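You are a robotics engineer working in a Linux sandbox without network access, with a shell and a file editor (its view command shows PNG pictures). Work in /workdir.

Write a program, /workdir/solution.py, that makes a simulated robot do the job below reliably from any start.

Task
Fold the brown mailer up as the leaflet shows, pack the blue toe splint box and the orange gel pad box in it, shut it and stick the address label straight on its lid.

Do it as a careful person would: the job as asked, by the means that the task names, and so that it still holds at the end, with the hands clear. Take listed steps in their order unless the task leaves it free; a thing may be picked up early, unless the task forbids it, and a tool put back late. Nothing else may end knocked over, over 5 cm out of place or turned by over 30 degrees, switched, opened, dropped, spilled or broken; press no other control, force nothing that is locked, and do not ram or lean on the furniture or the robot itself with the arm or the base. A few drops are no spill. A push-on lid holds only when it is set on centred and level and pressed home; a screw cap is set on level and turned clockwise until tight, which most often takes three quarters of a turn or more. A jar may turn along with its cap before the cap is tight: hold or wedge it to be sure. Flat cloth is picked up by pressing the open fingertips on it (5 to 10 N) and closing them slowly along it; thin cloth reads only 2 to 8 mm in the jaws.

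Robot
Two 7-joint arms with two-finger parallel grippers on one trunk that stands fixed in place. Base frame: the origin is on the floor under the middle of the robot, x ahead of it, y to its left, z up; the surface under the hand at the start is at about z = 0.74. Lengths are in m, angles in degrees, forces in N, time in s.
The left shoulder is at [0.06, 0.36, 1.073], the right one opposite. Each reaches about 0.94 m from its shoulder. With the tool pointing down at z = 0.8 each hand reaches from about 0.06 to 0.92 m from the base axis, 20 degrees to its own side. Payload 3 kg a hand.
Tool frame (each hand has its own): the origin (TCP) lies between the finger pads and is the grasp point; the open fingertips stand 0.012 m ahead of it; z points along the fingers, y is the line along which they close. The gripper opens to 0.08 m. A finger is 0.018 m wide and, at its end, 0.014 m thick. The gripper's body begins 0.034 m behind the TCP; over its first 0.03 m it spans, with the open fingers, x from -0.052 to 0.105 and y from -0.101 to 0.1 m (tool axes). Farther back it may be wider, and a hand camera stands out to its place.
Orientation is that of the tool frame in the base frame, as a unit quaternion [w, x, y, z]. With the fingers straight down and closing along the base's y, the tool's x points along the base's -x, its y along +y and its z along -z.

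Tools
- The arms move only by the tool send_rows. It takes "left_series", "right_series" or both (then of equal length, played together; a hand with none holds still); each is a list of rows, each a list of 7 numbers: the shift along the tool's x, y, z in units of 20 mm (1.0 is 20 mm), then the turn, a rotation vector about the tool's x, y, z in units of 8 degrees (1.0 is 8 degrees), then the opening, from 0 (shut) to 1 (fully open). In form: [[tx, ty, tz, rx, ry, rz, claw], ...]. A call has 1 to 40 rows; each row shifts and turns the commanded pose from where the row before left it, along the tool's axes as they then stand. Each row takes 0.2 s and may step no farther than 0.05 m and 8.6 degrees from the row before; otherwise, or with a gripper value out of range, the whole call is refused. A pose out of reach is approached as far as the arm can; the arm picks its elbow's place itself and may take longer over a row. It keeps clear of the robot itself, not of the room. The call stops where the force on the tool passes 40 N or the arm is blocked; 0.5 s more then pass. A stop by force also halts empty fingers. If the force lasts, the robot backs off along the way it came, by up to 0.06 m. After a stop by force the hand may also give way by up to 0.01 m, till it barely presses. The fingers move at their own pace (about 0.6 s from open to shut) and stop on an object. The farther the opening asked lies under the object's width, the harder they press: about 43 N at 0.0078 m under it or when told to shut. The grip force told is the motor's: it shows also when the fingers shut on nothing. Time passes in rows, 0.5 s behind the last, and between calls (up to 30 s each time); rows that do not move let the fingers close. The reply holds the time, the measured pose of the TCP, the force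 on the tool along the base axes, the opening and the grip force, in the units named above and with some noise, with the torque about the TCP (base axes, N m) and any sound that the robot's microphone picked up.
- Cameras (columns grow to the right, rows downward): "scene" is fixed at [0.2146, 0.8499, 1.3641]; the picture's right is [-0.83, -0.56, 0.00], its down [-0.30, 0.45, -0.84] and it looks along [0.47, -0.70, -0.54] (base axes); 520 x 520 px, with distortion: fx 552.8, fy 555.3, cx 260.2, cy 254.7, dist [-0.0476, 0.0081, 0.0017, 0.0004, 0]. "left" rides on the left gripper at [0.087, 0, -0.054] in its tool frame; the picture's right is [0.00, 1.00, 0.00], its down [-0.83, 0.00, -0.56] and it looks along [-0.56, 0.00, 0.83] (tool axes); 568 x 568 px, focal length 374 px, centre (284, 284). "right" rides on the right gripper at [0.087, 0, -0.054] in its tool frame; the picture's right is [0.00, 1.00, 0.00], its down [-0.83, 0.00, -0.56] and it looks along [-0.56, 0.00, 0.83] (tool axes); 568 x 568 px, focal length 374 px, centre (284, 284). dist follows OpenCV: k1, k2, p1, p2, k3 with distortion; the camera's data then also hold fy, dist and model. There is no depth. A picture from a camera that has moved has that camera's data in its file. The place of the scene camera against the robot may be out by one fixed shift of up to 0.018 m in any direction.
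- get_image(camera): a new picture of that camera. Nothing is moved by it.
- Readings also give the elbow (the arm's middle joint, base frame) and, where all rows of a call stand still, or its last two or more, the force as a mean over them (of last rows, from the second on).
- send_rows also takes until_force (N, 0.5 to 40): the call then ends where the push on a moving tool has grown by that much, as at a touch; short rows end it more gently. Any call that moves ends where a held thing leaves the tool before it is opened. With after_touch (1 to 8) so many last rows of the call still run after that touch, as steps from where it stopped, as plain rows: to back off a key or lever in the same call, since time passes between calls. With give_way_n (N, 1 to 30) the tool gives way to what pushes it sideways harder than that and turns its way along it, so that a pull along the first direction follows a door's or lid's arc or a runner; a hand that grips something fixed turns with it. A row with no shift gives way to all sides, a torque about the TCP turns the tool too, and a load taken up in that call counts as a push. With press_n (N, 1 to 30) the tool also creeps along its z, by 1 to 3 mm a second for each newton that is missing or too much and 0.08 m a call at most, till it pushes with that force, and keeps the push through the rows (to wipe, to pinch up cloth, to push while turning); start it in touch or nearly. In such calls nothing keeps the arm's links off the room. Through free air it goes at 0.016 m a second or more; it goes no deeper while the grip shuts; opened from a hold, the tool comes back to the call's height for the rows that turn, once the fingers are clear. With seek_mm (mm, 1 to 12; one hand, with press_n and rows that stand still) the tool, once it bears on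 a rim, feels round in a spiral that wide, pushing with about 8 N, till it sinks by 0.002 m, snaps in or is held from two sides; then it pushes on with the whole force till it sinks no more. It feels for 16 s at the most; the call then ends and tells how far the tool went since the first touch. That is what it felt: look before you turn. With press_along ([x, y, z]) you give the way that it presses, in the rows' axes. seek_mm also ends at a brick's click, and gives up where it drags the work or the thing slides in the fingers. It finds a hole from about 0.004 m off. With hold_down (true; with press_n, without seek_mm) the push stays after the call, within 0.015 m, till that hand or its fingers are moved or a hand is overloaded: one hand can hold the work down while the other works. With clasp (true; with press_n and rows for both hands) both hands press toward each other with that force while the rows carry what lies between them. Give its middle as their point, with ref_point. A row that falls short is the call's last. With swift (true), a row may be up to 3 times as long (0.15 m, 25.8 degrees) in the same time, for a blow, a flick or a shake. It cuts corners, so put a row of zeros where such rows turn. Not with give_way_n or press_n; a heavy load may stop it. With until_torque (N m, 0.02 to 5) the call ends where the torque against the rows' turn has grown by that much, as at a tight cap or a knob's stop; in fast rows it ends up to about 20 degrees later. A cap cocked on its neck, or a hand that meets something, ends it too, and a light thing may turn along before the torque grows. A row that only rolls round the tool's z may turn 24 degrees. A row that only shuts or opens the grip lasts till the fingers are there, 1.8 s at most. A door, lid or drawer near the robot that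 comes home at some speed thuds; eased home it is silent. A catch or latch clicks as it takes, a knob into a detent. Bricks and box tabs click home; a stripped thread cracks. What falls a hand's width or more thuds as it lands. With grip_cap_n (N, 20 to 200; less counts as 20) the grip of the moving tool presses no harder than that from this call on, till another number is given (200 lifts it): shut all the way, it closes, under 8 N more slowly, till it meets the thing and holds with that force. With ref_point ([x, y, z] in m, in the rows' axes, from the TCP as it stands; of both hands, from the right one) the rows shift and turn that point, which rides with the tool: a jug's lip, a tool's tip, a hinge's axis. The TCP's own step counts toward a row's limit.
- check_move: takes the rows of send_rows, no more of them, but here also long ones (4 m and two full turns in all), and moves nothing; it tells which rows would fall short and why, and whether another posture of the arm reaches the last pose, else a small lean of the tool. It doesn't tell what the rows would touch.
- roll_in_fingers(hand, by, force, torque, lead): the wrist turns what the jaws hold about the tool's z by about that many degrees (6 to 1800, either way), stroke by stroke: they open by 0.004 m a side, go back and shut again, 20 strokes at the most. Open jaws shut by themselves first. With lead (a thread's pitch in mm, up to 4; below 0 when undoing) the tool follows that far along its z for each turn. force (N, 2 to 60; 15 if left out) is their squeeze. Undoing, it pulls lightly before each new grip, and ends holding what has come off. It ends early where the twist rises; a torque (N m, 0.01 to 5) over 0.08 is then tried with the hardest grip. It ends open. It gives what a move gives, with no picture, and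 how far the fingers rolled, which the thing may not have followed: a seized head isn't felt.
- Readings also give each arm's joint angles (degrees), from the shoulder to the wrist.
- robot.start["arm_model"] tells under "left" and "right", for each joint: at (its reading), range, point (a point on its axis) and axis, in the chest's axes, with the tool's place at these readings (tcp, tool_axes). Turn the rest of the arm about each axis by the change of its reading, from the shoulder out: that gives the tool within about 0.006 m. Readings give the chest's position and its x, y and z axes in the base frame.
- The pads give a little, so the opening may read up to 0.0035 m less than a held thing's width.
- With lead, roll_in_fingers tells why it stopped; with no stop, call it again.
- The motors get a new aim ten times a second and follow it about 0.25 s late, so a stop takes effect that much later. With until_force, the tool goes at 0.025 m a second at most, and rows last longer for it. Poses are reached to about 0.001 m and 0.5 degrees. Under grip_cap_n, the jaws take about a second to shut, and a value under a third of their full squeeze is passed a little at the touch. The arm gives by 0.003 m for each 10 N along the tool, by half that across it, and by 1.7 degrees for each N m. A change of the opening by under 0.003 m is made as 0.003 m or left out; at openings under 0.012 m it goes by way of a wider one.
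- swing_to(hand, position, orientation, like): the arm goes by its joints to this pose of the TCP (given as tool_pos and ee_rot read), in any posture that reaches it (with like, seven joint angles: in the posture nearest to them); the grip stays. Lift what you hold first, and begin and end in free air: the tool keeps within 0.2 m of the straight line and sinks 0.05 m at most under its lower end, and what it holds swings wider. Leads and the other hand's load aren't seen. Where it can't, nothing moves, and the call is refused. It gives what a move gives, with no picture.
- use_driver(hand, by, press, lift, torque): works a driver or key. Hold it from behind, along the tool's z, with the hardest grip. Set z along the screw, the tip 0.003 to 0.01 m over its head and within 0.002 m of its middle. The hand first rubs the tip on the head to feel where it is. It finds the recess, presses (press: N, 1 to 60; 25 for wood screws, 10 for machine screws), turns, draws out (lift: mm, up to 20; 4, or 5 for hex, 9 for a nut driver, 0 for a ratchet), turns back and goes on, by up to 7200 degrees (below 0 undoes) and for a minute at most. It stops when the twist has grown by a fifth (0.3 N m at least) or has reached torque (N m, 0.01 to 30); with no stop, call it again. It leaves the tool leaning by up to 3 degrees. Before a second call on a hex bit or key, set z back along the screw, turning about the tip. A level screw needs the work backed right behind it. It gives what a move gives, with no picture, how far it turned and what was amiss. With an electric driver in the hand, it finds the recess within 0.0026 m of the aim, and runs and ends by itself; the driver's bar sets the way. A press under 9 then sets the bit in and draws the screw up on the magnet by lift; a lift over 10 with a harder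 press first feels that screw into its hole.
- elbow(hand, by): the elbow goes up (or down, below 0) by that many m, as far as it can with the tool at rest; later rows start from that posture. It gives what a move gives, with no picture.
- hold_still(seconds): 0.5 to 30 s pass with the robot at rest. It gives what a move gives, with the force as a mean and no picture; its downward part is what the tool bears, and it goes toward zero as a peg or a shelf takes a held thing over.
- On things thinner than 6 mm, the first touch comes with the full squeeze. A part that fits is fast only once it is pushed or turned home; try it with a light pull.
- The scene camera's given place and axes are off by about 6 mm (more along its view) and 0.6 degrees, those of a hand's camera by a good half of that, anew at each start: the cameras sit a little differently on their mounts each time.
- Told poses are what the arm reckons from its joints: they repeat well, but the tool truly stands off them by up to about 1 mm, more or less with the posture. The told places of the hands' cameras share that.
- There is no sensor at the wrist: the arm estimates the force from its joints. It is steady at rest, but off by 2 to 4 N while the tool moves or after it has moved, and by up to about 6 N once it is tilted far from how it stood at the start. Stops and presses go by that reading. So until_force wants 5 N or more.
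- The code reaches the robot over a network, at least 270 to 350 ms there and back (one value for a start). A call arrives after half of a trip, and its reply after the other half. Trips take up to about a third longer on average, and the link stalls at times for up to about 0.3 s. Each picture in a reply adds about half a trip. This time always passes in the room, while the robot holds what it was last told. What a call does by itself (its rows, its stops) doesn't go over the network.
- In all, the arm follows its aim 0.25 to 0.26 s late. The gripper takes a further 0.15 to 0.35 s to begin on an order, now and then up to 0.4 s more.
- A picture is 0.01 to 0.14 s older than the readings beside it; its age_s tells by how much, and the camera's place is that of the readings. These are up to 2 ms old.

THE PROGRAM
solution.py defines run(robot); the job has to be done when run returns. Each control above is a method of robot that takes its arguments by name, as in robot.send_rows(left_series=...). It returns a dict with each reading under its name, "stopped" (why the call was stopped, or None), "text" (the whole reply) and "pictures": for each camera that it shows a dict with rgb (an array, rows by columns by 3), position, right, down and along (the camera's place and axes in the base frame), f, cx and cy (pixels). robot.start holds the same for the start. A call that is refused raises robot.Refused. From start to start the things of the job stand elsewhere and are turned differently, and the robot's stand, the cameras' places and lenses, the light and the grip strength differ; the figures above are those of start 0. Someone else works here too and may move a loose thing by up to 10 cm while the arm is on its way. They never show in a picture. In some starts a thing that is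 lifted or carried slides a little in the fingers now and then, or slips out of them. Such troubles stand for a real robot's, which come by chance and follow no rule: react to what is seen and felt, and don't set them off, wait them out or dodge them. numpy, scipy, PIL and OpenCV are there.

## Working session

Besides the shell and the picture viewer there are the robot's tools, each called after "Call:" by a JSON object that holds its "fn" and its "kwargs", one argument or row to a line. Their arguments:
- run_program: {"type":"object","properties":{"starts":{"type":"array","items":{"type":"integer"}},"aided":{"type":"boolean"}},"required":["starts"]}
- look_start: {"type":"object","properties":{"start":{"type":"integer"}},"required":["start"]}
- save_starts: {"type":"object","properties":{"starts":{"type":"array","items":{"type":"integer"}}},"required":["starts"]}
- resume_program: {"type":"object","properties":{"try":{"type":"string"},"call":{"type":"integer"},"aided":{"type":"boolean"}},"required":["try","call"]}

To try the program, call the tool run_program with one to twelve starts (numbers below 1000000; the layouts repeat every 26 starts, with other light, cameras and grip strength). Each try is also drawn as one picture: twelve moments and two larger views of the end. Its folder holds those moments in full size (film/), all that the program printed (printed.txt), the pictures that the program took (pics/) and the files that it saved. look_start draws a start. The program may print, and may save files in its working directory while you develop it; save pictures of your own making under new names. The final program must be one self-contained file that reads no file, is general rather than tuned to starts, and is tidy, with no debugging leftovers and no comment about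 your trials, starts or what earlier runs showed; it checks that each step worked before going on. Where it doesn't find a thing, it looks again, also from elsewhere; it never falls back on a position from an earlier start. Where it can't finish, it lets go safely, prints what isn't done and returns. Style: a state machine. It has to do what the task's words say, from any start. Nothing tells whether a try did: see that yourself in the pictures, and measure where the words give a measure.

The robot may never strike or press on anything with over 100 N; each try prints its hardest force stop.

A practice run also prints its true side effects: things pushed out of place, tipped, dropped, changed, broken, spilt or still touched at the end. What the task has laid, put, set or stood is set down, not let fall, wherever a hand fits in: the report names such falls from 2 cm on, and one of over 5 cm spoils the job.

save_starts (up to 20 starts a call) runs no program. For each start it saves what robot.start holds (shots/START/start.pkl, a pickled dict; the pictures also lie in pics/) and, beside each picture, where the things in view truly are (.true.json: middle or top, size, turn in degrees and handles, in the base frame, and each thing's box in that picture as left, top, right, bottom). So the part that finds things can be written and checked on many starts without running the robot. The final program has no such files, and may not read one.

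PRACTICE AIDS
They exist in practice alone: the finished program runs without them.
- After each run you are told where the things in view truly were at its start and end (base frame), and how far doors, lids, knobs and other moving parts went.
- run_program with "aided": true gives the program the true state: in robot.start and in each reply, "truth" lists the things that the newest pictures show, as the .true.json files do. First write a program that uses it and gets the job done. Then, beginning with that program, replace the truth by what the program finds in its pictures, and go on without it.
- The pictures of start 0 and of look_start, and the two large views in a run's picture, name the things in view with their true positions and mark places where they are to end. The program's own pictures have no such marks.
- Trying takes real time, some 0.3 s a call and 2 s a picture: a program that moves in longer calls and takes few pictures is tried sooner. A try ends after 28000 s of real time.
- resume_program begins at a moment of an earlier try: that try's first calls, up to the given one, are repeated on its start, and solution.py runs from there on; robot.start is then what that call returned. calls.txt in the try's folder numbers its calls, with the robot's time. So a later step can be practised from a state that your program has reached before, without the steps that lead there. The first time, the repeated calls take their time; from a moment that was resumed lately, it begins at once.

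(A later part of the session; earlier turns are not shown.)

```bash
cd /workdir && cat src/*.py > prog.py && cp prog.py solution.py && for s in 9 4; do echo "--- $s"; sed -n '/== PACK_BLUE/,$p' runs/100_start$s/log.txt | cut -c1-170; done; diff tmp/prog_093.py prog.py
```

```text
--- 9
== PACK_BLUE t744.0 real 1767 
  749 track l47 q0.90 0.2s (428 -10 -90.2) e(1.9 0.4 -0.2) Rtop 99/88 Ltop 114/88 Linner 101/91
  766 track l48,r49 q0.96 0.3s (494 99 -90.3) e(1.9 0.4 -0.3) Lbear 68/90 lid -65/-65 Rtop 99/88 Ltop 115/88 Linner 101/91
  771 good l50 q1.00 0.1s blue e(2.3 1.4 -0.2)
shoved 769.9999999999999 40
  826 good l52 q0.85 0.0s blue e(0.6 0.8 -0.5)
  829 good l53 q0.91 0.0s blue e(2.8 -0.2 0.4)
  849 track r55 q0.99 0.2s (494 100 -90.2) e(2.2 0.6 -0.2) Lbear 65/90 Rtop 99/88 Ltop 115/88 Linner 101/91
  860 good l56 q1.00 0.1s blue e(1.4 -0.3 0.1)
== PACK_ORANGE t860.0 real 1913 
('blue', [0.495, 0.101, 0.752], 89.0, 0) ('orange', [0.804, 0.395, 0.748], 15.0, 0)
  867 good l57 q1.00 0.0s orange e(1.7 0.6 -0.3)
shoved 770.0 90
  920 good l59 q1.00 0.0s orange e(1.9 -0.2 -0.3)
  923 good l60 q0.71 0.0s orange e(1.7 0.2 -0.1)
  950 good l61 q1.00 0.0s orange e(2.2 0.7 0.2)
  970 track r63 q1.00 0.2s (493 100 -90.1) e(2.0 -0.3 -0.1) Lbear 65/90 Rtop 99/88 Ltop 115/88 Linner 101/91
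  982 good l64 q0.68 0.0s orange e(0.3 -1.8 -0.4)
== SHUT t981.5 real 2052 
('blue', [0.494, 0.101, 0.752], 90.0, 0) ('orange', [0.495, 0.103, 0.769], -90.0, 0)
END t981.5 real 2052 front=90 back=89 lid=-65 tuck=50 Rfear=90 Rbear=90 Rwing=87 Router=90 Rtop=88 Rinner=91 Lfear=90 Lbear=90 Lwing=87 Louter=90 Ltop=88 Linner=91
--- 4
== PACK_BLUE t798.5 real 1795 
  804 track l55 q0.99 0.2s (476 -11 -90.1) e(0.6 0.5 -0.1) Rtop 100/88 Ltop 101/88
  823 track l56,r57 q0.99 0.4s (543 99 -90.4) e(0.5 0.0 -0.4) Lbear 81/90 lid -66/-65 Rtop 100/88 Ltop 102/88
  828 good l58 q1.00 0.0s blue e(0.8 0.3 0.1)
shoved 769.9999999999999 40
  878 good l60 q1.00 0.0s blue e(0.1 0.8 -0.0)
  880 good l61 q1.00 0.0s blue e(0.0 0.8 -0.1)
  906 good l62 q1.00 0.0s blue e(1.5 0.5 0.5)
  925 track r64 q0.97 0.2s (543 99 -90.4) e(0.7 0.1 -0.4) Lbear 81/90 Rtop 100/88 Ltop 102/88
  937 good l65 q1.00 0.0s blue e(-0.2 -0.3 -0.2)
== PACK_ORANGE t936.9 real 1970 
('blue', [0.545, 0.1, 0.752], -90.0, 0) ('orange', [0.766, 0.406, 0.748], 156.0, 0)
  944 good l66 q1.00 0.0s orange e(0.6 0.7 0.3)
shoved 770.0 90
  993 good l68 q0.97 0.0s orange e(0.3 0.2 -0.2)
  996 good l69 q0.71 0.0s orange e(-0.2 -0.1 -0.4)
  1024 good l70 q1.00 0.0s orange e(0.4 0.3 -0.3)
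  1042 track r72 q1.00 0.2s (542 99 -90.5) e(0.6 0.3 0.5) Lbear 81/90 Rtop 100/88 Ltop 102/88
  1053 good l73 q0.62 0.0s orange e(0.1 -1.0 -0.8)
== SHUT t1053.4 real 2110 
('blue', [0.545, 0.1, 0.752], -90.0, 0) ('orange', [0.545, 0.1, 0.769], 90.0, 0)
END t1053.4 real 2110 front=90 back=89 lid=-65 tuck=50 Rfear=90 Rbear=90 Rwing=86 Router=90 Rtop=88 Rinner=91 Lfear=90 Lbear=90 Lwing=87 Louter=90 Ltop=88 Linner=91
836a837
> REACH = 780                 # how far from its shoulder an upright hand can work (mm)
858a860,866
> def line_to(state):
>     """A frame at a thing, with u pointing away from the left shoulder, and how far (mm) it lies out of reach."""
>     centre = frame_of(state).centre
>     ahead, aside = (centre[:2] - SHOULDER['left']) * 1000
>     return Frame(centre, np.degrees(np.arctan2(aside, ahead))), np.hypot(ahead, aside) - REACH
> 
> 
1046a1055,1060
> def hover_pose(state):
>     """The open hand over a box, or as near it as the arm gets."""
>     line, excess = line_to(state)
>     return line.pose((-excess - 20, 0, 9), 180, gap=80) if excess > 0 else grasp_pose(state, 80)
> 
> 
1250c1264
<         """Hovers over a box till it is seen right below the left hand. Returns whether that came about."""
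---
>         """Hovers over a box till it is seen right below the left hand, in reach. Returns whether that came about."""
1252,1253c1266,1267
<         for _ in range(4):
<             before, hover = things[name], grasp_pose(things[name], 80)
---
>         for _ in range(6):
>             before, hover = things[name], hover_pose(things[name])
1263c1277,1279
<                 return True
---
>                 if line_to(found)[1] <= 0:
>                     return True
>                 self.draw_near(name)
1264a1281,1292
> 
>     def draw_near(self, name):
>         """Draws a box into reach with the shut fingers pressed on its top; they get farther when they lean."""
>         arms, state = self.arms, self.table.things[name]
>         line, excess = line_to(state)
>         touch, way = line.pose((-12, 0, GOODS[name][2] + 6), 0, (-26, 0), 0, TIP_EDGE), -excess - 25
>         arms.travel(self.headroom(), left=touch.above(70))
>         arms.feel('left', touch)
>         arms.press('left', 10, 6)
>         arms.move('left', line.shifted(arms.aim['left'], way), 6)
>         arms.lift('left', 40)
>         self.table.things[name] = state_of(Frame(line.at(way, 0), state['yaw']))
```

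```bash
cd /workdir && cp prog.py tmp/prog_101.py && cmp prog.py solution.py && python3 -m pyflakes solution.py 2>&1 | head -5; grep -n "open(\|pickle\|import " solution.py; python3 -c "print([s%26 for s in (13016,14048,15089,16124,17181,18200,19241,20285,21331,22372,23415,24459)])"
```

```text
python3.13: No module named pyflakes
8:import itertools
9:from enum import Enum
10:from functools import partial
12:import cv2
13:import numpy as np
14:from scipy.ndimage import map_coordinates
15:from scipy.optimize import least_squares
16:from scipy.spatial.distance import cdist
17:from scipy.spatial.transform import Rotation
[16, 8, 9, 4, 21, 0, 1, 5, 11, 12, 15, 19]
```

Call:
{"fn": "run_program", "kwargs": {
  "starts": [13016,14048,15089,16124,17181,18200,19241,20285,21331,22372,23415,24459]
}}

```text
start 13016: the program ran to its end; ended at 1073 s after 492 calls; force stops 0; side effects: none; picture: runs/101_start13016/film.png
truly, at the start (base frame, m): brown mailer middle [0.646, 0.072, 0.741], turned 65.0 degrees; blue toe splint box middle [0.657, 0.367, 0.749], turned -115.0 degrees; brown mailer inside top [0.643, 0.074, 0.743], turned 65.0 degrees; orange gel pad box middle [0.847, 0.303, 0.748], turned 87.0 degrees; address label middle [0.787, -0.298, 0.815], turned -81.0 degrees; brown mailer right lid wing middle [0.534, 0.24, 0.741], turned to 0.0 degrees (shut 90.0, open 0.0); brown mailer tuck flap middle [0.416, 0.18, 0.741], turned to -0.0 degrees (shut 90.0, open 0.0); brown mailer lid middle [0.49, 0.145, 0.741], turned to -0.0 degrees (shut 90.0, open 0.0); brown mailer right back ear middle [0.617, 0.213, 0.741], turned to 0.0 degrees (shut 90.0, open 0.0); brown mailer left inner wall middle [0.565, -0.101, 0.741], turned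 to 0.0 degrees (shut 90.0, open 0.0); brown mailer back wall middle [0.567, 0.109, 0.741], turned to -0.0 degrees (shut 90.0, open 0.0); brown mailer left wall top middle [0.58, -0.071, 0.741], turned to 0.0 degrees (shut 90.0, open 0.0); brown mailer left lid wing middle [0.445, 0.051, 0.741], turned to -0.0 degrees (shut 90.0, open 0.0); brown mailer left outer wall middle [0.594, -0.04, 0.741], turned to -0.0 degrees (shut 90.0, open 0.0); brown mailer left front ear middle [0.675, -0.068, 0.741], turned to -0.0 degrees (shut 90.0, open 0.0); brown mailer left back ear middle [0.52, 0.005, 0.741], turned to 0.0 degrees (shut 90.0, open 0.0)
truly, at the end (base frame, m): brown mailer middle [0.627, 0.093, 0.741], turned 1.0 degrees; address label middle [0.627, 0.097, 0.802], turned 1.0 degrees; brown mailer front wall middle [0.628, 0.036, 0.772], turned to 89.2 degrees (shut 90.0, open 0.0); brown mailer tuck flap middle [0.628, 0.039, 0.771], turned to 88.3 degrees (shut 90.0, open 0.0); brown mailer lid middle [0.627, 0.094, 0.8], turned to 91.2 degrees (shut 90.0, open 0.0); brown mailer left wall top middle [0.537, 0.092, 0.803], turned to 88.6 degrees (shut 90.0, open 0.0); brown mailer right wall top middle [0.717, 0.094, 0.803], turned to 86.0 degrees (shut 90.0, open 0.0); brown mailer left lid wing middle [0.545, 0.093, 0.778], turned to 89.0 degrees (shut 90.0, open 0.0); brown mailer left inner wall middle [0.541, 0.092, 0.773], turned to 90.7 degrees (shut 90.0, open 0.0); brown mailer right lid wing middle [0.709, 0.095, 0.778], turned to 89.0 degrees (shut 90.0, open 0.0); brown mailer left outer wall middle [0.534, 0.092, 0.772], turned to 89.5 degrees (shut 90.0, open 0.0); brown mailer right inner wall middle [0.714, 0.094, 0.773], turned to 93.3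 degrees (shut 90.0, open 0.0); brown mailer right outer wall middle [0.721, 0.094, 0.772], turned to 89.6 degrees (shut 90.0, open 0.0); brown mailer back wall middle [0.626, 0.149, 0.772], turned to 91.2 degrees (shut 90.0, open 0.0); label feeder middle [0.829, -0.291, 0.777], turned -81.0 degrees
truly, parts that move: brown mailer right lid wing turns from 90 (shut) to 0 (open) degrees: 0 at the start, 0 to 149.1 on the way, 89 at the end; brown mailer tuck flap turns from 90 (shut) to 0 (open) degrees: -0 at the start, -0 to 162.2 on the way, 88.3 at the end; brown mailer lid turns from 90 (shut) to 0 (open) degrees: -0 at the start, -114.1 to 91.3 on the way, 91.2 at the end; brown mailer right back ear turns from 90 (shut) to 0 (open) degrees: 0 at the start, -69.6 to 135.8 on the way, 89.5 at the end; brown mailer left inner wall turns from 90 (shut) to 0 (open) degrees: 0 at the start, 0 to 107.1 on the way, 90.7 at the end; brown mailer back wall turns from 90 (shut) to 0 (open) degrees: -0 at the start, -0 to 158.3 on the way, 91.2 at the end; brown mailer left wall top turns from 90 (shut) to 0 (open) degrees: 0 at the start, 0 to 99.1 on the way, 88.6 at the end; brown mailer left lid wing turns from 90 (shut) to 0 (open) degrees: -0 at the start, -0 to 149.5 on the way, 89 at the end
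Could not pack the toe splint box: the blue box has moved.
The mailer is packed, shut and labelled.

start 14048: the program ran to its end; ended at 1037 s after 464 calls; force stops 0; side effects: none; picture: runs/101_start14048/film.png
truly, at the start (base frame, m): brown mailer middle [0.62, 0.112, 0.741], turned -167.0 degrees; blue toe splint box middle [0.563, 0.429, 0.749], turned 107.0 degrees; brown mailer inside top [0.621, 0.108, 0.743], turned -167.0 degrees; orange gel pad box middle [0.801, 0.29, 0.748], turned 56.0 degrees; address label middle [0.601, -0.273, 0.815], turned -103.0 degrees; brown mailer right front ear middle [0.489, 0.17, 0.741], turned to -0.0 degrees (shut 90.0, open 0.0); brown mailer front wall middle [0.6, 0.197, 0.741], turned to 0.0 degrees (shut 90.0, open 0.0); label feeder middle [0.643, -0.282, 0.777], turned -103.0 degrees; brown mailer tuck flap middle [0.676, -0.136, 0.741], turned to -0.0 degrees (shut 90.0, open 0.0); brown mailer right outer wall middle [0.499, 0.085, 0.741], turned to -0.0 degrees (shut 90.0, open 0.0); brown mailer right lid wing middle [0.556, -0.08, 0.741], turned to 0.0 degrees (shut 90.0, open 0.0); brown mailer right wall top middle [0.466, 0.077, 0.741], turned to -0.0 degrees (shut 90.0, open 0.0); brown mailer lid middle [0.658, -0.056, 0.741], turned to -0.0 degrees (shut 90.0, open 0.0); brown mailer right inner wall middle [0.433, 0.07, 0.741], turned to -0.0 degrees (shut 90.0, open 0.0); brown mailer left front ear middle [0.713, 0.221, 0.741], turned to -0.0 degrees (shut 90.0, open 0.0); brown mailer right back ear middle [0.527, 0.003, 0.741], turned to 0.0 degrees (shut 90.0, open 0.0)
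truly, at the end (base frame, m): address label middle [0.573, 0.097, 0.802], turned 0.0 degrees; brown mailer front wall middle [0.575, 0.039, 0.772], turned to 89.3 degrees (shut 90.0, open 0.0); brown mailer tuck flap middle [0.575, 0.042, 0.771], turned to 88.3 degrees (shut 90.0, open 0.0); brown mailer lid middle [0.574, 0.096, 0.8], turned to 91.3 degrees (shut 90.0, open 0.0); brown mailer left wall top middle [0.484, 0.095, 0.803], turned to 88.3 degrees (shut 90.0, open 0.0); brown mailer right wall top middle [0.664, 0.097, 0.803], turned to 86.0 degrees (shut 90.0, open 0.0); brown mailer left lid wing middle [0.492, 0.096, 0.778], turned to 89.0 degrees (shut 90.0, open 0.0); brown mailer right lid wing middle [0.657, 0.098, 0.778], turned to 89.0 degrees (shut 90.0, open 0.0); brown mailer left inner wall middle [0.488, 0.095, 0.773], turned to 91.0 degrees (shut 90.0, open 0.0); brown mailer right inner wall middle [0.661, 0.097, 0.773], turned to 93.3 degrees (shut 90.0, open 0.0); brown mailer left outer wall middle [0.481, 0.095, 0.772], turned to 89.5 degrees (shut 90.0, open 0.0); brown mailer right outer wall middle [0.668, 0.097, 0.772], turned to 89.6 degrees (shut 90.0, open 0.0); brown mailer back wall middle [0.574, 0.152, 0.772], turned to 91.1 degrees (shut 90.0, open 0.0); label feeder middle [0.643, -0.282, 0.777], turned -103.0 degrees
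truly, parts that move: brown mailer right front ear turns from 90 (shut) to 0 (open) degrees: -0 at the start, -0 to 148.7 on the way, 89.5 at the end; brown mailer front wall turns from 90 (shut) to 0 (open) degrees: 0 at the start, 0 to 132.4 on the way, 89.3 at the end; brown mailer tuck flap turns from 90 (shut) to 0 (open) degrees: -0 at the start, -0 to 160.5 on the way, 88.3 at the end; brown mailer right outer wall turns from 90 (shut) to 0 (open) degrees: -0 at the start, -0 to 90.4 on the way, 89.6 at the end; brown mailer right lid wing turns from 90 (shut) to 0 (open) degrees: 0 at the start, 0 to 149.6 on the way, 89 at the end; brown mailer right wall top turns from 90 (shut) to 0 (open) degrees: -0 at the start, -0 to 89 on the way, 86 at the end; brown mailer lid turns from 90 (shut) to 0 (open) degrees: -0 at the start, -113.4 to 91.3 on the way, 91.3 at the end; brown mailer right inner wall turns from 90 (shut) to 0 (open) degrees: -0 at the start, -0 to 119.9 on the way, 93.3 at the end
The mailer is packed, shut and labelled.

start 15089: the program ran to its end; ended at 1001 s after 435 calls; force stops 0; side effects: none; picture: runs/101_start15089/film.png
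truly, at the start (base frame, m): brown mailer middle [0.536, 0.163, 0.741], turned -81.0 degrees; blue toe splint box middle [0.604, 0.457, 0.749], turned 46.0 degrees; brown mailer inside top [0.54, 0.163, 0.743], turned -81.0 degrees; orange gel pad box middle [0.804, 0.395, 0.748], turned 15.0 degrees; address label middle [0.719, -0.194, 0.815], turned -58.0 degrees; brown mailer left front ear middle [0.434, 0.263, 0.741], turned to -0.0 degrees (shut 90.0, open 0.0); brown mailer left inner wall middle [0.507, 0.351, 0.741], turned to 0.0 degrees (shut 90.0, open 0.0); brown mailer left wall top middle [0.512, 0.319, 0.741], turned to 0.0 degrees (shut 90.0, open 0.0); brown mailer left outer wall middle [0.517, 0.285, 0.741], turned to -0.0 degrees (shut 90.0, open 0.0); brown mailer right front ear middle [0.469, 0.036, 0.741], turned to -0.0 degrees (shut 90.0, open 0.0); brown mailer front wall middle [0.45, 0.149, 0.741], turned to 0.0 degrees (shut 90.0, open 0.0); brown mailer right inner wall middle [0.565, -0.026, 0.741], turned to 0.0 degrees (shut 90.0, open 0.0); brown mailer right wall top middle [0.56, 0.007, 0.741], turned to 0.0 degrees (shut 90.0, open 0.0); brown mailer right outer wall middle [0.555, 0.04, 0.741], turned to -0.0 degrees (shut 90.0, open 0.0); brown mailer left back ear middle [0.603, 0.289, 0.741], turned to 0.0 degrees (shut 90.0, open 0.0); brown mailer right back ear middle [0.638, 0.062, 0.741], turned to 0.0 degrees (shut 90.0, open 0.0)
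truly, at the end (base frame, m): address label middle [0.525, 0.096, 0.802], turned 0.0 degrees; brown mailer front wall middle [0.525, 0.037, 0.772], turned to 89.3 degrees (shut 90.0, open 0.0); brown mailer tuck flap middle [0.525, 0.04, 0.771], turned to 88.3 degrees (shut 90.0, open 0.0); brown mailer lid middle [0.525, 0.095, 0.8], turned to 91.3 degrees (shut 90.0, open 0.0); brown mailer left wall top middle [0.435, 0.094, 0.803], turned to 88.5 degrees (shut 90.0, open 0.0); brown mailer right wall top middle [0.615, 0.094, 0.803], turned to 86.5 degrees (shut 90.0, open 0.0); brown mailer left lid wing middle [0.443, 0.095, 0.778], turned to 89.0 degrees (shut 90.0, open 0.0); brown mailer right lid wing middle [0.607, 0.095, 0.778], turned to 89.0 degrees (shut 90.0, open 0.0); brown mailer left inner wall middle [0.439, 0.094, 0.773], turned to 90.8 degrees (shut 90.0, open 0.0); brown mailer right inner wall middle [0.611, 0.094, 0.773], turned to 92.8 degrees (shut 90.0, open 0.0); brown mailer left outer wall middle [0.431, 0.094, 0.772], turned to 89.5 degrees (shut 90.0, open 0.0); brown mailer right outer wall middle [0.618, 0.094, 0.772], turned to 89.6 degrees (shut 90.0, open 0.0); brown mailer back wall middle [0.525, 0.15, 0.772], turned to 91.1 degrees (shut 90.0, open 0.0); label feeder middle [0.755, -0.171, 0.777], turned -58.0 degrees
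truly, parts that move: brown mailer left front ear turns from 90 (shut) to 0 (open) degrees: -0 at the start, -0 to 147.9 on the way, 89.5 at the end; brown mailer left inner wall turns from 90 (shut) to 0 (open) degrees: 0 at the start, 0 to 108.2 on the way, 90.8 at the end; brown mailer left wall top turns from 90 (shut) to 0 (open) degrees: 0 at the start, 0 to 99.1 on the way, 88.5 at the end; brown mailer left outer wall turns from 90 (shut) to 0 (open) degrees: -0 at the start, -0.4 to 90.4 on the way, 89.5 at the end; brown mailer right front ear turns from 90 (shut) to 0 (open) degrees: -0 at the start, -0 to 149 on the way, 89.5 at the end; brown mailer front wall turns from 90 (shut) to 0 (open) degrees: 0 at the start, 0 to 134 on the way, 89.3 at the end; brown mailer right inner wall turns from 90 (shut) to 0 (open) degrees: 0 at the start, 0 to 116.7 on the way, 92.8 at the end; brown mailer right wall top turns from 90 (shut) to 0 (open) degrees: 0 at the start, 0 to 89.2 on the way, 86.5 at the end
The mailer is packed, shut and labelled.

start 16124: the program ran to its end; ended at 1103 s after 486 calls; force stops 0; side effects: none; picture: runs/101_start16124/film.png
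truly, at the start (base frame, m): brown mailer middle [0.572, -0.092, 0.741], turned -81.0 degrees; blue toe splint box middle [0.551, 0.206, 0.749], turned -96.0 degrees; brown mailer inside top [0.576, -0.091, 0.743], turned -81.0 degrees; orange gel pad box middle [0.777, 0.248, 0.748], turned 157.0 degrees; address label middle [0.65, -0.421, 0.815], turned -107.0 degrees; brown mailer left inner wall middle [0.543, 0.097, 0.741], turned to 0.0 degrees (shut 90.0, open 0.0); brown mailer right inner wall middle [0.602, -0.281, 0.741], turned to 0.0 degrees (shut 90.0, open 0.0); brown mailer right front ear middle [0.506, -0.218, 0.741], turned to -0.0 degrees (shut 90.0, open 0.0); brown mailer right wall top middle [0.597, -0.248, 0.741], turned to 0.0 degrees (shut 90.0, open 0.0); brown mailer left wall top middle [0.548, 0.064, 0.741], turned to 0.0 degrees (shut 90.0, open 0.0); brown mailer right outer wall middle [0.592, -0.214, 0.741], turned to -0.0 degrees (shut 90.0, open 0.0); brown mailer left back ear middle [0.639, 0.035, 0.741], turned to 0.0 degrees (shut 90.0, open 0.0); brown mailer left outer wall middle [0.553, 0.031, 0.741], turned to -0.0 degrees (shut 90.0, open 0.0); label feeder middle [0.691, -0.434, 0.777], turned -107.0 degrees; brown mailer left lid wing middle [0.727, 0.038, 0.741], turned to 0.0 degrees (shut 90.0, open 0.0); brown mailer right back ear middle [0.675, -0.192, 0.741], turned to 0.0 degrees (shut 90.0, open 0.0)
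truly, at the end (base frame, m): address label middle [0.572, 0.095, 0.802], turned -1.0 degrees; brown mailer front wall middle [0.573, 0.038, 0.772], turned to 89.4 degrees (shut 90.0, open 0.0); brown mailer tuck flap middle [0.573, 0.041, 0.771], turned to 88.2 degrees (shut 90.0, open 0.0); brown mailer lid middle [0.573, 0.095, 0.8], turned to 91.4 degrees (shut 90.0, open 0.0); brown mailer right wall top middle [0.664, 0.093, 0.803], turned to 85.8 degrees (shut 90.0, open 0.0); brown mailer left wall top middle [0.483, 0.096, 0.803], turned to 89.0 degrees (shut 90.0, open 0.0); brown mailer right lid wing middle [0.656, 0.094, 0.778], turned to 89.0 degrees (shut 90.0, open 0.0); brown mailer left lid wing middle [0.491, 0.096, 0.778], turned to 89.0 degrees (shut 90.0, open 0.0); brown mailer right inner wall middle [0.66, 0.093, 0.773], turned to 93.5 degrees (shut 90.0, open 0.0); brown mailer left inner wall middle [0.487, 0.096, 0.773], turned to 90.3 degrees (shut 90.0, open 0.0); brown mailer right outer wall middle [0.667, 0.093, 0.772], turned to 89.6 degrees (shut 90.0, open 0.0); brown mailer left outer wall middle [0.48, 0.096, 0.772], turned to 89.5 degrees (shut 90.0, open 0.0); brown mailer back wall middle [0.574, 0.15, 0.772], turned to 91.0 degrees (shut 90.0, open 0.0)
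truly, parts that move: brown mailer left inner wall turns from 90 (shut) to 0 (open) degrees: 0 at the start, 0 to 103 on the way, 90.3 at the end; brown mailer right inner wall turns from 90 (shut) to 0 (open) degrees: 0 at the start, 0 to 121.9 on the way, 93.5 at the end; brown mailer right front ear turns from 90 (shut) to 0 (open) degrees: -0 at the start, -0 to 149 on the way, 89.5 at the end; brown mailer right wall top turns from 90 (shut) to 0 (open) degrees: 0 at the start, 0 to 88.6 on the way, 85.8 at the end; brown mailer left wall top turns from 90 (shut) to 0 (open) degrees: 0 at the start, 0 to 99 on the way, 89 at the end; brown mailer right outer wall turns from 90 (shut) to 0 (open) degrees: -0 at the start, -0 to 90.5 on the way, 89.6 at the end; brown mailer left back ear turns from 90 (shut) to 0 (open) degrees: 0 at the start, -70 to 132.4 on the way, 89.5 at the end; brown mailer left outer wall turns from 90 (shut) to 0 (open) degrees: -0 at the start, -0.3 to 90.4 on the way, 89.5 at the end
The mailer is packed, shut and labelled.

start 17181: the program ran to its end; ended at 1009 s after 428 calls; force stops 0; side effects: none; picture: runs/101_start17181/film.png
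truly, at the start (base frame, m): brown mailer middle [0.655, 0.093, 0.741], turned 46.0 degrees; blue toe splint box middle [0.625, 0.429, 0.749], turned 152.0 degrees; brown mailer inside top [0.652, 0.096, 0.743], turned 46.0 degrees; orange gel pad box middle [0.777, 0.336, 0.748], turned 172.0 degrees; address label middle [0.716, -0.288, 0.815], turned -118.0 degrees; brown mailer left inner wall middle [0.521, -0.043, 0.741], turned to 0.0 degrees (shut 90.0, open 0.0); brown mailer left wall top middle [0.544, -0.02, 0.741], turned to 0.0 degrees (shut 90.0, open 0.0); brown mailer left front ear middle [0.636, -0.049, 0.741], turned to -0.0 degrees (shut 90.0, open 0.0); brown mailer left outer wall middle [0.568, 0.005, 0.741], turned to -0.0 degrees (shut 90.0, open 0.0); brown mailer right lid wing middle [0.605, 0.289, 0.741], turned to 0.0 degrees (shut 90.0, open 0.0); brown mailer tuck flap middle [0.474, 0.271, 0.741], turned to -0.0 degrees (shut 90.0, open 0.0); brown mailer left back ear middle [0.513, 0.071, 0.741], turned to 0.0 degrees (shut 90.0, open 0.0); brown mailer lid middle [0.532, 0.214, 0.741], turned to -0.0 degrees (shut 90.0, open 0.0); brown mailer right back ear middle [0.674, 0.235, 0.741], turned to 0.0 degrees (shut 90.0, open 0.0); label feeder middle [0.754, -0.308, 0.777], turned -118.0 degrees; brown mailer back wall middle [0.593, 0.154, 0.741], turned to -0.0 degrees (shut 90.0, open 0.0)
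truly, at the end (base frame, m): brown mailer middle [0.522, 0.097, 0.741], turned 0.0 degrees; address label middle [0.522, 0.098, 0.802], turned 0.0 degrees; brown mailer front wall middle [0.522, 0.04, 0.772], turned to 89.4 degrees (shut 90.0, open 0.0); brown mailer tuck flap middle [0.522, 0.043, 0.771], turned to 88.2 degrees (shut 90.0, open 0.0); brown mailer lid middle [0.522, 0.098, 0.8], turned to 91.4 degrees (shut 90.0, open 0.0); brown mailer right wall top middle [0.612, 0.097, 0.803], turned to 86.2 degrees (shut 90.0, open 0.0); brown mailer left wall top middle [0.431, 0.097, 0.803], turned to 88.9 degrees (shut 90.0, open 0.0); brown mailer right lid wing middle [0.604, 0.098, 0.778], turned to 89.0 degrees (shut 90.0, open 0.0); brown mailer left lid wing middle [0.439, 0.098, 0.778], turned to 89.0 degrees (shut 90.0, open 0.0); brown mailer right inner wall middle [0.608, 0.097, 0.773], turned to 93.1 degrees (shut 90.0, open 0.0); brown mailer left inner wall middle [0.435, 0.097, 0.773], turned to 90.4 degrees (shut 90.0, open 0.0); brown mailer right outer wall middle [0.615, 0.097, 0.772], turned to 89.6 degrees (shut 90.0, open 0.0); brown mailer left outer wall middle [0.428, 0.097, 0.772], turned to 89.5 degrees (shut 90.0, open 0.0); brown mailer back wall middle [0.522, 0.153, 0.772], turned to 91.0 degrees (shut 90.0, open 0.0); label feeder middle [0.754, -0.308, 0.777], turned -118.0 degrees
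truly, parts that move: brown mailer left inner wall turns from 90 (shut) to 0 (open) degrees: 0 at the start, 0 to 110 on the way, 90.4 at the end; brown mailer left wall top turns from 90 (shut) to 0 (open) degrees: 0 at the start, 0 to 98.3 on the way, 88.9 at the end; brown mailer left front ear turns from 90 (shut) to 0 (open) degrees: -0 at the start, -0 to 150.7 on the way, 89.5 at the end; brown mailer left outer wall turns from 90 (shut) to 0 (open) degrees: -0 at the start, -0.4 to 90.4 on the way, 89.5 at the end; brown mailer right lid wing turns from 90 (shut) to 0 (open) degrees: 0 at the start, 0 to 148.6 on the way, 89 at the end; brown mailer tuck flap turns from 90 (shut) to 0 (open) degrees: -0 at the start, -0 to 161.2 on the way, 88.2 at the end; brown mailer left back ear turns from 90 (shut) to 0 (open) degrees: 0 at the start, -73.6 to 137.2 on the way, 89.5 at the end; brown mailer lid turns from 90 (shut) to 0 (open) degrees: -0 at the start, -114.5 to 91.4 on the way, 91.4 at the end
The mailer is packed, shut and labelled.

start 18200: the program ran to its end; ended at 1039 s after 454 calls; force stops 0; side effects: none; picture: runs/101_start18200/film.png
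truly, at the start (base frame, m): brown mailer middle [0.694, 0.113, 0.741], turned 80.0 degrees; blue toe splint box middle [0.656, 0.538, 0.749], turned -137.0 degrees; brown mailer inside top [0.69, 0.114, 0.743], turned 80.0 degrees; orange gel pad box middle [0.532, 0.385, 0.748], turned 79.0 degrees; address label middle [0.759, -0.125, 0.815], turned -103.0 degrees; brown mailer left inner wall middle [0.661, -0.075, 0.741], turned to 0.0 degrees (shut 90.0, open 0.0); brown mailer left back ear middle [0.59, 0.015, 0.741], turned to 0.0 degrees (shut 90.0, open 0.0); brown mailer left wall top middle [0.666, -0.042, 0.741], turned to 0.0 degrees (shut 90.0, open 0.0); brown mailer left lid wing middle [0.505, 0.041, 0.741], turned to 0.0 degrees (shut 90.0, open 0.0); brown mailer left outer wall middle [0.672, -0.009, 0.741], turned to -0.0 degrees (shut 90.0, open 0.0); brown mailer right lid wing middle [0.542, 0.246, 0.741], turned to 0.0 degrees (shut 90.0, open 0.0); label feeder middle [0.801, -0.135, 0.777], turned -103.0 degrees; brown mailer left front ear middle [0.758, -0.015, 0.741], turned to -0.0 degrees (shut 90.0, open 0.0); brown mailer back wall middle [0.608, 0.129, 0.741], turned to -0.0 degrees (shut 90.0, open 0.0); brown mailer lid middle [0.524, 0.144, 0.741], turned to -0.0 degrees (shut 90.0, open 0.0); brown mailer right back ear middle [0.63, 0.241, 0.741], turned to 0.0 degrees (shut 90.0, open 0.0)
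truly, at the end (base frame, m): brown mailer middle [0.525, 0.095, 0.741], turned 0.0 degrees; address label middle [0.526, 0.096, 0.802], turned 0.0 degrees; brown mailer front wall middle [0.526, 0.038, 0.772], turned to 89.3 degrees (shut 90.0, open 0.0); brown mailer tuck flap middle [0.526, 0.041, 0.771], turned to 88.3 degrees (shut 90.0, open 0.0); brown mailer lid middle [0.525, 0.095, 0.8], turned to 91.3 degrees (shut 90.0, open 0.0); brown mailer left wall top middle [0.435, 0.094, 0.803], turned to 88.4 degrees (shut 90.0, open 0.0); brown mailer right wall top middle [0.615, 0.096, 0.803], turned to 86.3 degrees (shut 90.0, open 0.0); brown mailer left lid wing middle [0.443, 0.095, 0.778], turned to 89.0 degrees (shut 90.0, open 0.0); brown mailer right lid wing middle [0.608, 0.096, 0.778], turned to 89.0 degrees (shut 90.0, open 0.0); brown mailer left inner wall middle [0.439, 0.094, 0.773], turned to 90.9 degrees (shut 90.0, open 0.0); brown mailer right inner wall middle [0.612, 0.096, 0.773], turned to 93.0 degrees (shut 90.0, open 0.0); brown mailer left outer wall middle [0.432, 0.094, 0.772], turned to 89.5 degrees (shut 90.0, open 0.0); brown mailer right outer wall middle [0.619, 0.096, 0.772], turned to 89.6 degrees (shut 90.0, open 0.0); brown mailer back wall middle [0.525, 0.151, 0.772], turned to 91.1 degrees (shut 90.0, open 0.0); label feeder middle [0.801, -0.135, 0.777], turned -103.0 degrees
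truly, parts that move: brown mailer left inner wall turns from 90 (shut) to 0 (open) degrees: 0 at the start, 0 to 107.5 on the way, 90.9 at the end; brown mailer left back ear turns from 90 (shut) to 0 (open) degrees: 0 at the start, -71.6 to 139.7 on the way, 89.5 at the end; brown mailer left wall top turns from 90 (shut) to 0 (open) degrees: 0 at the start, 0 to 99.2 on the way, 88.4 at the end; brown mailer left lid wing turns from 90 (shut) to 0 (open) degrees: 0 at the start, 0 to 150.3 on the way, 89 at the end; brown mailer left outer wall turns from 90 (shut) to 0 (open) degrees: -0 at the start, -0.6 to 90.4 on the way, 89.5 at the end; brown mailer right lid wing turns from 90 (shut) to 0 (open) degrees: 0 at the start, 0 to 148.5 on the way, 89 at the end; brown mailer left front ear turns from 90 (shut) to 0 (open) degrees: -0 at the start, -0 to 147.7 on the way, 89.5 at the end; brown mailer back wall turns from 90 (shut) to 0 (open) degrees: -0 at the start, -0 to 158.9 on the way, 91.1 at the end
The mailer is packed, shut and labelled.

start 19241: the program ran to its end; ended at 955 s after 430 calls; force stops 0; side effects: none; picture: runs/101_start19241/film.png
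truly, at the start (base frame, m): brown mailer middle [0.643, 0.233, 0.741], turned -163.0 degrees; blue toe splint box middle [0.581, 0.517, 0.749], turned -83.0 degrees; brown mailer inside top [0.644, 0.229, 0.743], turned -163.0 degrees; orange gel pad box middle [0.679, 0.519, 0.748], turned -63.0 degrees; address label middle [0.515, -0.281, 0.815], turned -116.0 degrees; brown mailer right lid wing middle [0.594, 0.036, 0.741], turned to 0.0 degrees (shut 90.0, open 0.0); brown mailer right front ear middle [0.508, 0.281, 0.741], turned to -0.0 degrees (shut 90.0, open 0.0); brown mailer right back ear middle [0.559, 0.117, 0.741], turned to 0.0 degrees (shut 90.0, open 0.0); brown mailer tuck flap middle [0.718, -0.01, 0.741], turned to -0.0 degrees (shut 90.0, open 0.0); brown mailer front wall middle [0.618, 0.315, 0.741], turned to 0.0 degrees (shut 90.0, open 0.0); brown mailer lid middle [0.694, 0.068, 0.741], turned to -0.0 degrees (shut 90.0, open 0.0); brown mailer right outer wall middle [0.525, 0.196, 0.741], turned to -0.0 degrees (shut 90.0, open 0.0); brown mailer right wall top middle [0.492, 0.186, 0.741], turned to 0.0 degrees (shut 90.0, open 0.0); brown mailer right inner wall middle [0.461, 0.176, 0.741], turned to 0.0 degrees (shut 90.0, open 0.0); brown mailer back wall middle [0.669, 0.149, 0.741], turned to -0.0 degrees (shut 90.0, open 0.0); label feeder middle [0.554, -0.3, 0.777], turned -116.0 degrees
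truly, at the end (base frame, m): address label middle [0.523, 0.096, 0.802], turned -1.0 degrees; brown mailer front wall middle [0.524, 0.037, 0.772], turned to 89.4 degrees (shut 90.0, open 0.0); brown mailer tuck flap middle [0.524, 0.04, 0.771], turned to 88.2 degrees (shut 90.0, open 0.0); brown mailer lid middle [0.523, 0.094, 0.8], turned to 91.4 degrees (shut 90.0, open 0.0); brown mailer left wall top middle [0.433, 0.093, 0.803], turned to 89.1 degrees (shut 90.0, open 0.0); brown mailer right wall top middle [0.613, 0.094, 0.803], turned to 86.0 degrees (shut 90.0, open 0.0); brown mailer left lid wing middle [0.441, 0.094, 0.778], turned to 89.0 degrees (shut 90.0, open 0.0); brown mailer right lid wing middle [0.606, 0.095, 0.778], turned to 89.0 degrees (shut 90.0, open 0.0); brown mailer left inner wall middle [0.437, 0.093, 0.773], turned to 90.2 degrees (shut 90.0, open 0.0); brown mailer right inner wall middle [0.61, 0.094, 0.773], turned to 93.3 degrees (shut 90.0, open 0.0); brown mailer left outer wall middle [0.43, 0.093, 0.772], turned to 89.5 degrees (shut 90.0, open 0.0); brown mailer right outer wall middle [0.617, 0.094, 0.772], turned to 89.6 degrees (shut 90.0, open 0.0); brown mailer back wall middle [0.523, 0.149, 0.772], turned to 91.0 degrees (shut 90.0, open 0.0); label feeder middle [0.554, -0.3, 0.777], turned -116.0 degrees
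truly, parts that move: brown mailer right lid wing turns from 90 (shut) to 0 (open) degrees: 0 at the start, 0 to 149.3 on the way, 89 at the end; brown mailer right front ear turns from 90 (shut) to 0 (open) degrees: -0 at the start, -0 to 148.3 on the way, 89.5 at the end; brown mailer right back ear turns from 90 (shut) to 0 (open) degrees: 0 at the start, -73 to 136.9 on the way, 89.5 at the end; brown mailer tuck flap turns from 90 (shut) to 0 (open) degrees: -0 at the start, -0 to 163 on the way, 88.2 at the end; brown mailer front wall turns from 90 (shut) to 0 (open) degrees: 0 at the start, 0 to 131.8 on the way, 89.4 at the end; brown mailer lid turns from 90 (shut) to 0 (open) degrees: -0 at the start, -113.8 to 91.4 on the way, 91.4 at the end; brown mailer right outer wall turns from 90 (shut) to 0 (open) degrees: -0 at the start, -0 to 90.4 on the way, 89.6 at the end; brown mailer right wall top turns from 90 (shut) to 0 (open) degrees: 0 at the start, 0 to 88.9 on the way, 86 at the end
The mailer is packed, shut and labelled.

start 20285: the program ran to its end; ended at 793 s after 351 calls; force stops 4, the hardest at 49 N; side effects: none; picture: runs/101_start20285/film.png
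truly, at the start (base frame, m): brown mailer middle [0.534, 0.105, 0.741], turned -126.0 degrees; blue toe splint box middle [0.542, 0.38, 0.749], turned -178.0 degrees; brown mailer inside top [0.537, 0.103, 0.743], turned -126.0 degrees; orange gel pad box middle [0.688, 0.383, 0.748], turned -164.0 degrees; address label middle [0.567, -0.317, 0.815], turned -54.0 degrees; brown mailer left front ear middle [0.532, 0.248, 0.741], turned to -0.0 degrees (shut 90.0, open 0.0); brown mailer front wall middle [0.464, 0.156, 0.741], turned to 0.0 degrees (shut 90.0, open 0.0); brown mailer left outer wall middle [0.607, 0.206, 0.741], turned to -0.0 degrees (shut 90.0, open 0.0); brown mailer left wall top middle [0.626, 0.233, 0.741], turned to 0.0 degrees (shut 90.0, open 0.0); brown mailer left inner wall middle [0.646, 0.26, 0.741], turned to 0.0 degrees (shut 90.0, open 0.0); brown mailer right lid wing middle [0.613, -0.081, 0.741], turned to 0.0 degrees (shut 90.0, open 0.0); brown mailer right back ear middle [0.536, -0.038, 0.741], turned to 0.0 degrees (shut 90.0, open 0.0); label feeder middle [0.602, -0.292, 0.777], turned -54.0 degrees; brown mailer lid middle [0.674, 0.004, 0.741], turned to -0.0 degrees (shut 90.0, open 0.0); brown mailer tuck flap middle [0.74, -0.044, 0.741], turned to -0.0 degrees (shut 90.0, open 0.0); brown mailer right front ear middle [0.397, 0.062, 0.741], turned to -0.0 degrees (shut 90.0, open 0.0)
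truly, at the end (base frame, m): brown mailer middle [0.483, 0.102, 0.741], turned -105.0 degrees; brown mailer inside top [0.487, 0.101, 0.743], turned -105.0 degrees; orange gel pad box middle [0.694, 0.422, 0.748], turned -164.0 degrees; address label middle [0.567, -0.317, 0.815], turned -54.0 degrees; brown mailer right inner wall middle [0.456, -0.003, 0.818], turned to 27.3 degrees (shut 90.0, open 0.0); brown mailer right wall top middle [0.451, -0.024, 0.793], turned to 54.2 degrees (shut 90.0, open 0.0); brown mailer right lid wing middle [0.575, -0.008, 0.837], turned to 86.7 degrees (shut 90.0, open 0.0); brown mailer left front ear middle [0.469, 0.2, 0.775], turned to 86.3 degrees (shut 90.0, open 0.0); brown mailer right front ear middle [0.423, 0.022, 0.775], turned to 83.6 degrees (shut 90.0, open 0.0); brown mailer right back ear middle [0.496, 0.001, 0.775], turned to 79.0 degrees (shut 90.0, open 0.0); brown mailer right outer wall middle [0.455, -0.007, 0.766], turned to 51.5 degrees (shut 90.0, open 0.0); brown mailer front wall middle [0.423, 0.118, 0.771], turned to 78.0 degrees (shut 90.0, open 0.0); brown mailer left back ear middle [0.544, 0.186, 0.775], turned to 76.1 degrees (shut 90.0, open 0.0); brown mailer left lid wing middle [0.617, 0.154, 0.837], turned to 86.3 degrees (shut 90.0, open 0.0); brown mailer lid middle [0.601, 0.072, 0.815], turned to -65.1 degrees (shut 90.0, open 0.0); brown mailer back wall middle [0.544, 0.087, 0.772], turned to 79.1 degrees (shut 90.0, open 0.0)
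truly, parts that move: brown mailer left front ear turns from 90 (shut) to 0 (open) degrees: -0 at the start, -0 to 151.4 on the way, 86.3 at the end; brown mailer front wall turns from 90 (shut) to 0 (open) degrees: 0 at the start, 0 to 130.8 on the way, 78 at the end; brown mailer left outer wall turns from 90 (shut) to 0 (open) degrees: -0 at the start, -0.3 to 0.2 on the way, 0 at the end; brown mailer left wall top turns from 90 (shut) to 0 (open) degrees: 0 at the start, 0 to 0.2 on the way, 0.1 at the end; brown mailer left inner wall turns from 90 (shut) to 0 (open) degrees: 0 at the start, 0 to 0 on the way, -0 at the end; brown mailer right lid wing turns from 90 (shut) to 0 (open) degrees: 0 at the start, 0 to 149.9 on the way, 86.7 at the end; brown mailer right back ear turns from 90 (shut) to 0 (open) degrees: 0 at the start, -72.2 to 140.6 on the way, 79 at the end; brown mailer lid turns from 90 (shut) to 0 (open) degrees: -0 at the start, -114.1 to 3.9 on the way, -65.1 at the end
Could not roll the right wall in: a hand was stopped: stopped in row 1 (right hand): the force on the tool passed its limit at 49 N (t.
Could not roll the right wall in: a hand was stopped: stopped in row 10 (right hand): the force on the tool passed its limit at 46 N (.
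Could not roll the right wall in: a hand was stopped: stopped in row 10 (right hand): the force on the tool passed its limit at 48 N (.
Could not roll the right wall in: a hand was stopped: stopped in row 10 (right hand): the force on the tool passed its limit at 46 N (.
Not done: roll the right wall in; roll the left wall in; pack the toe splint box; pack the gel pad box; shut the lid; lay the label on the lid; press the label down.

start 21331: the program ran to its end; ended at 982 s after 427 calls; force stops 0; side effects: none; picture: runs/101_start21331/film.png
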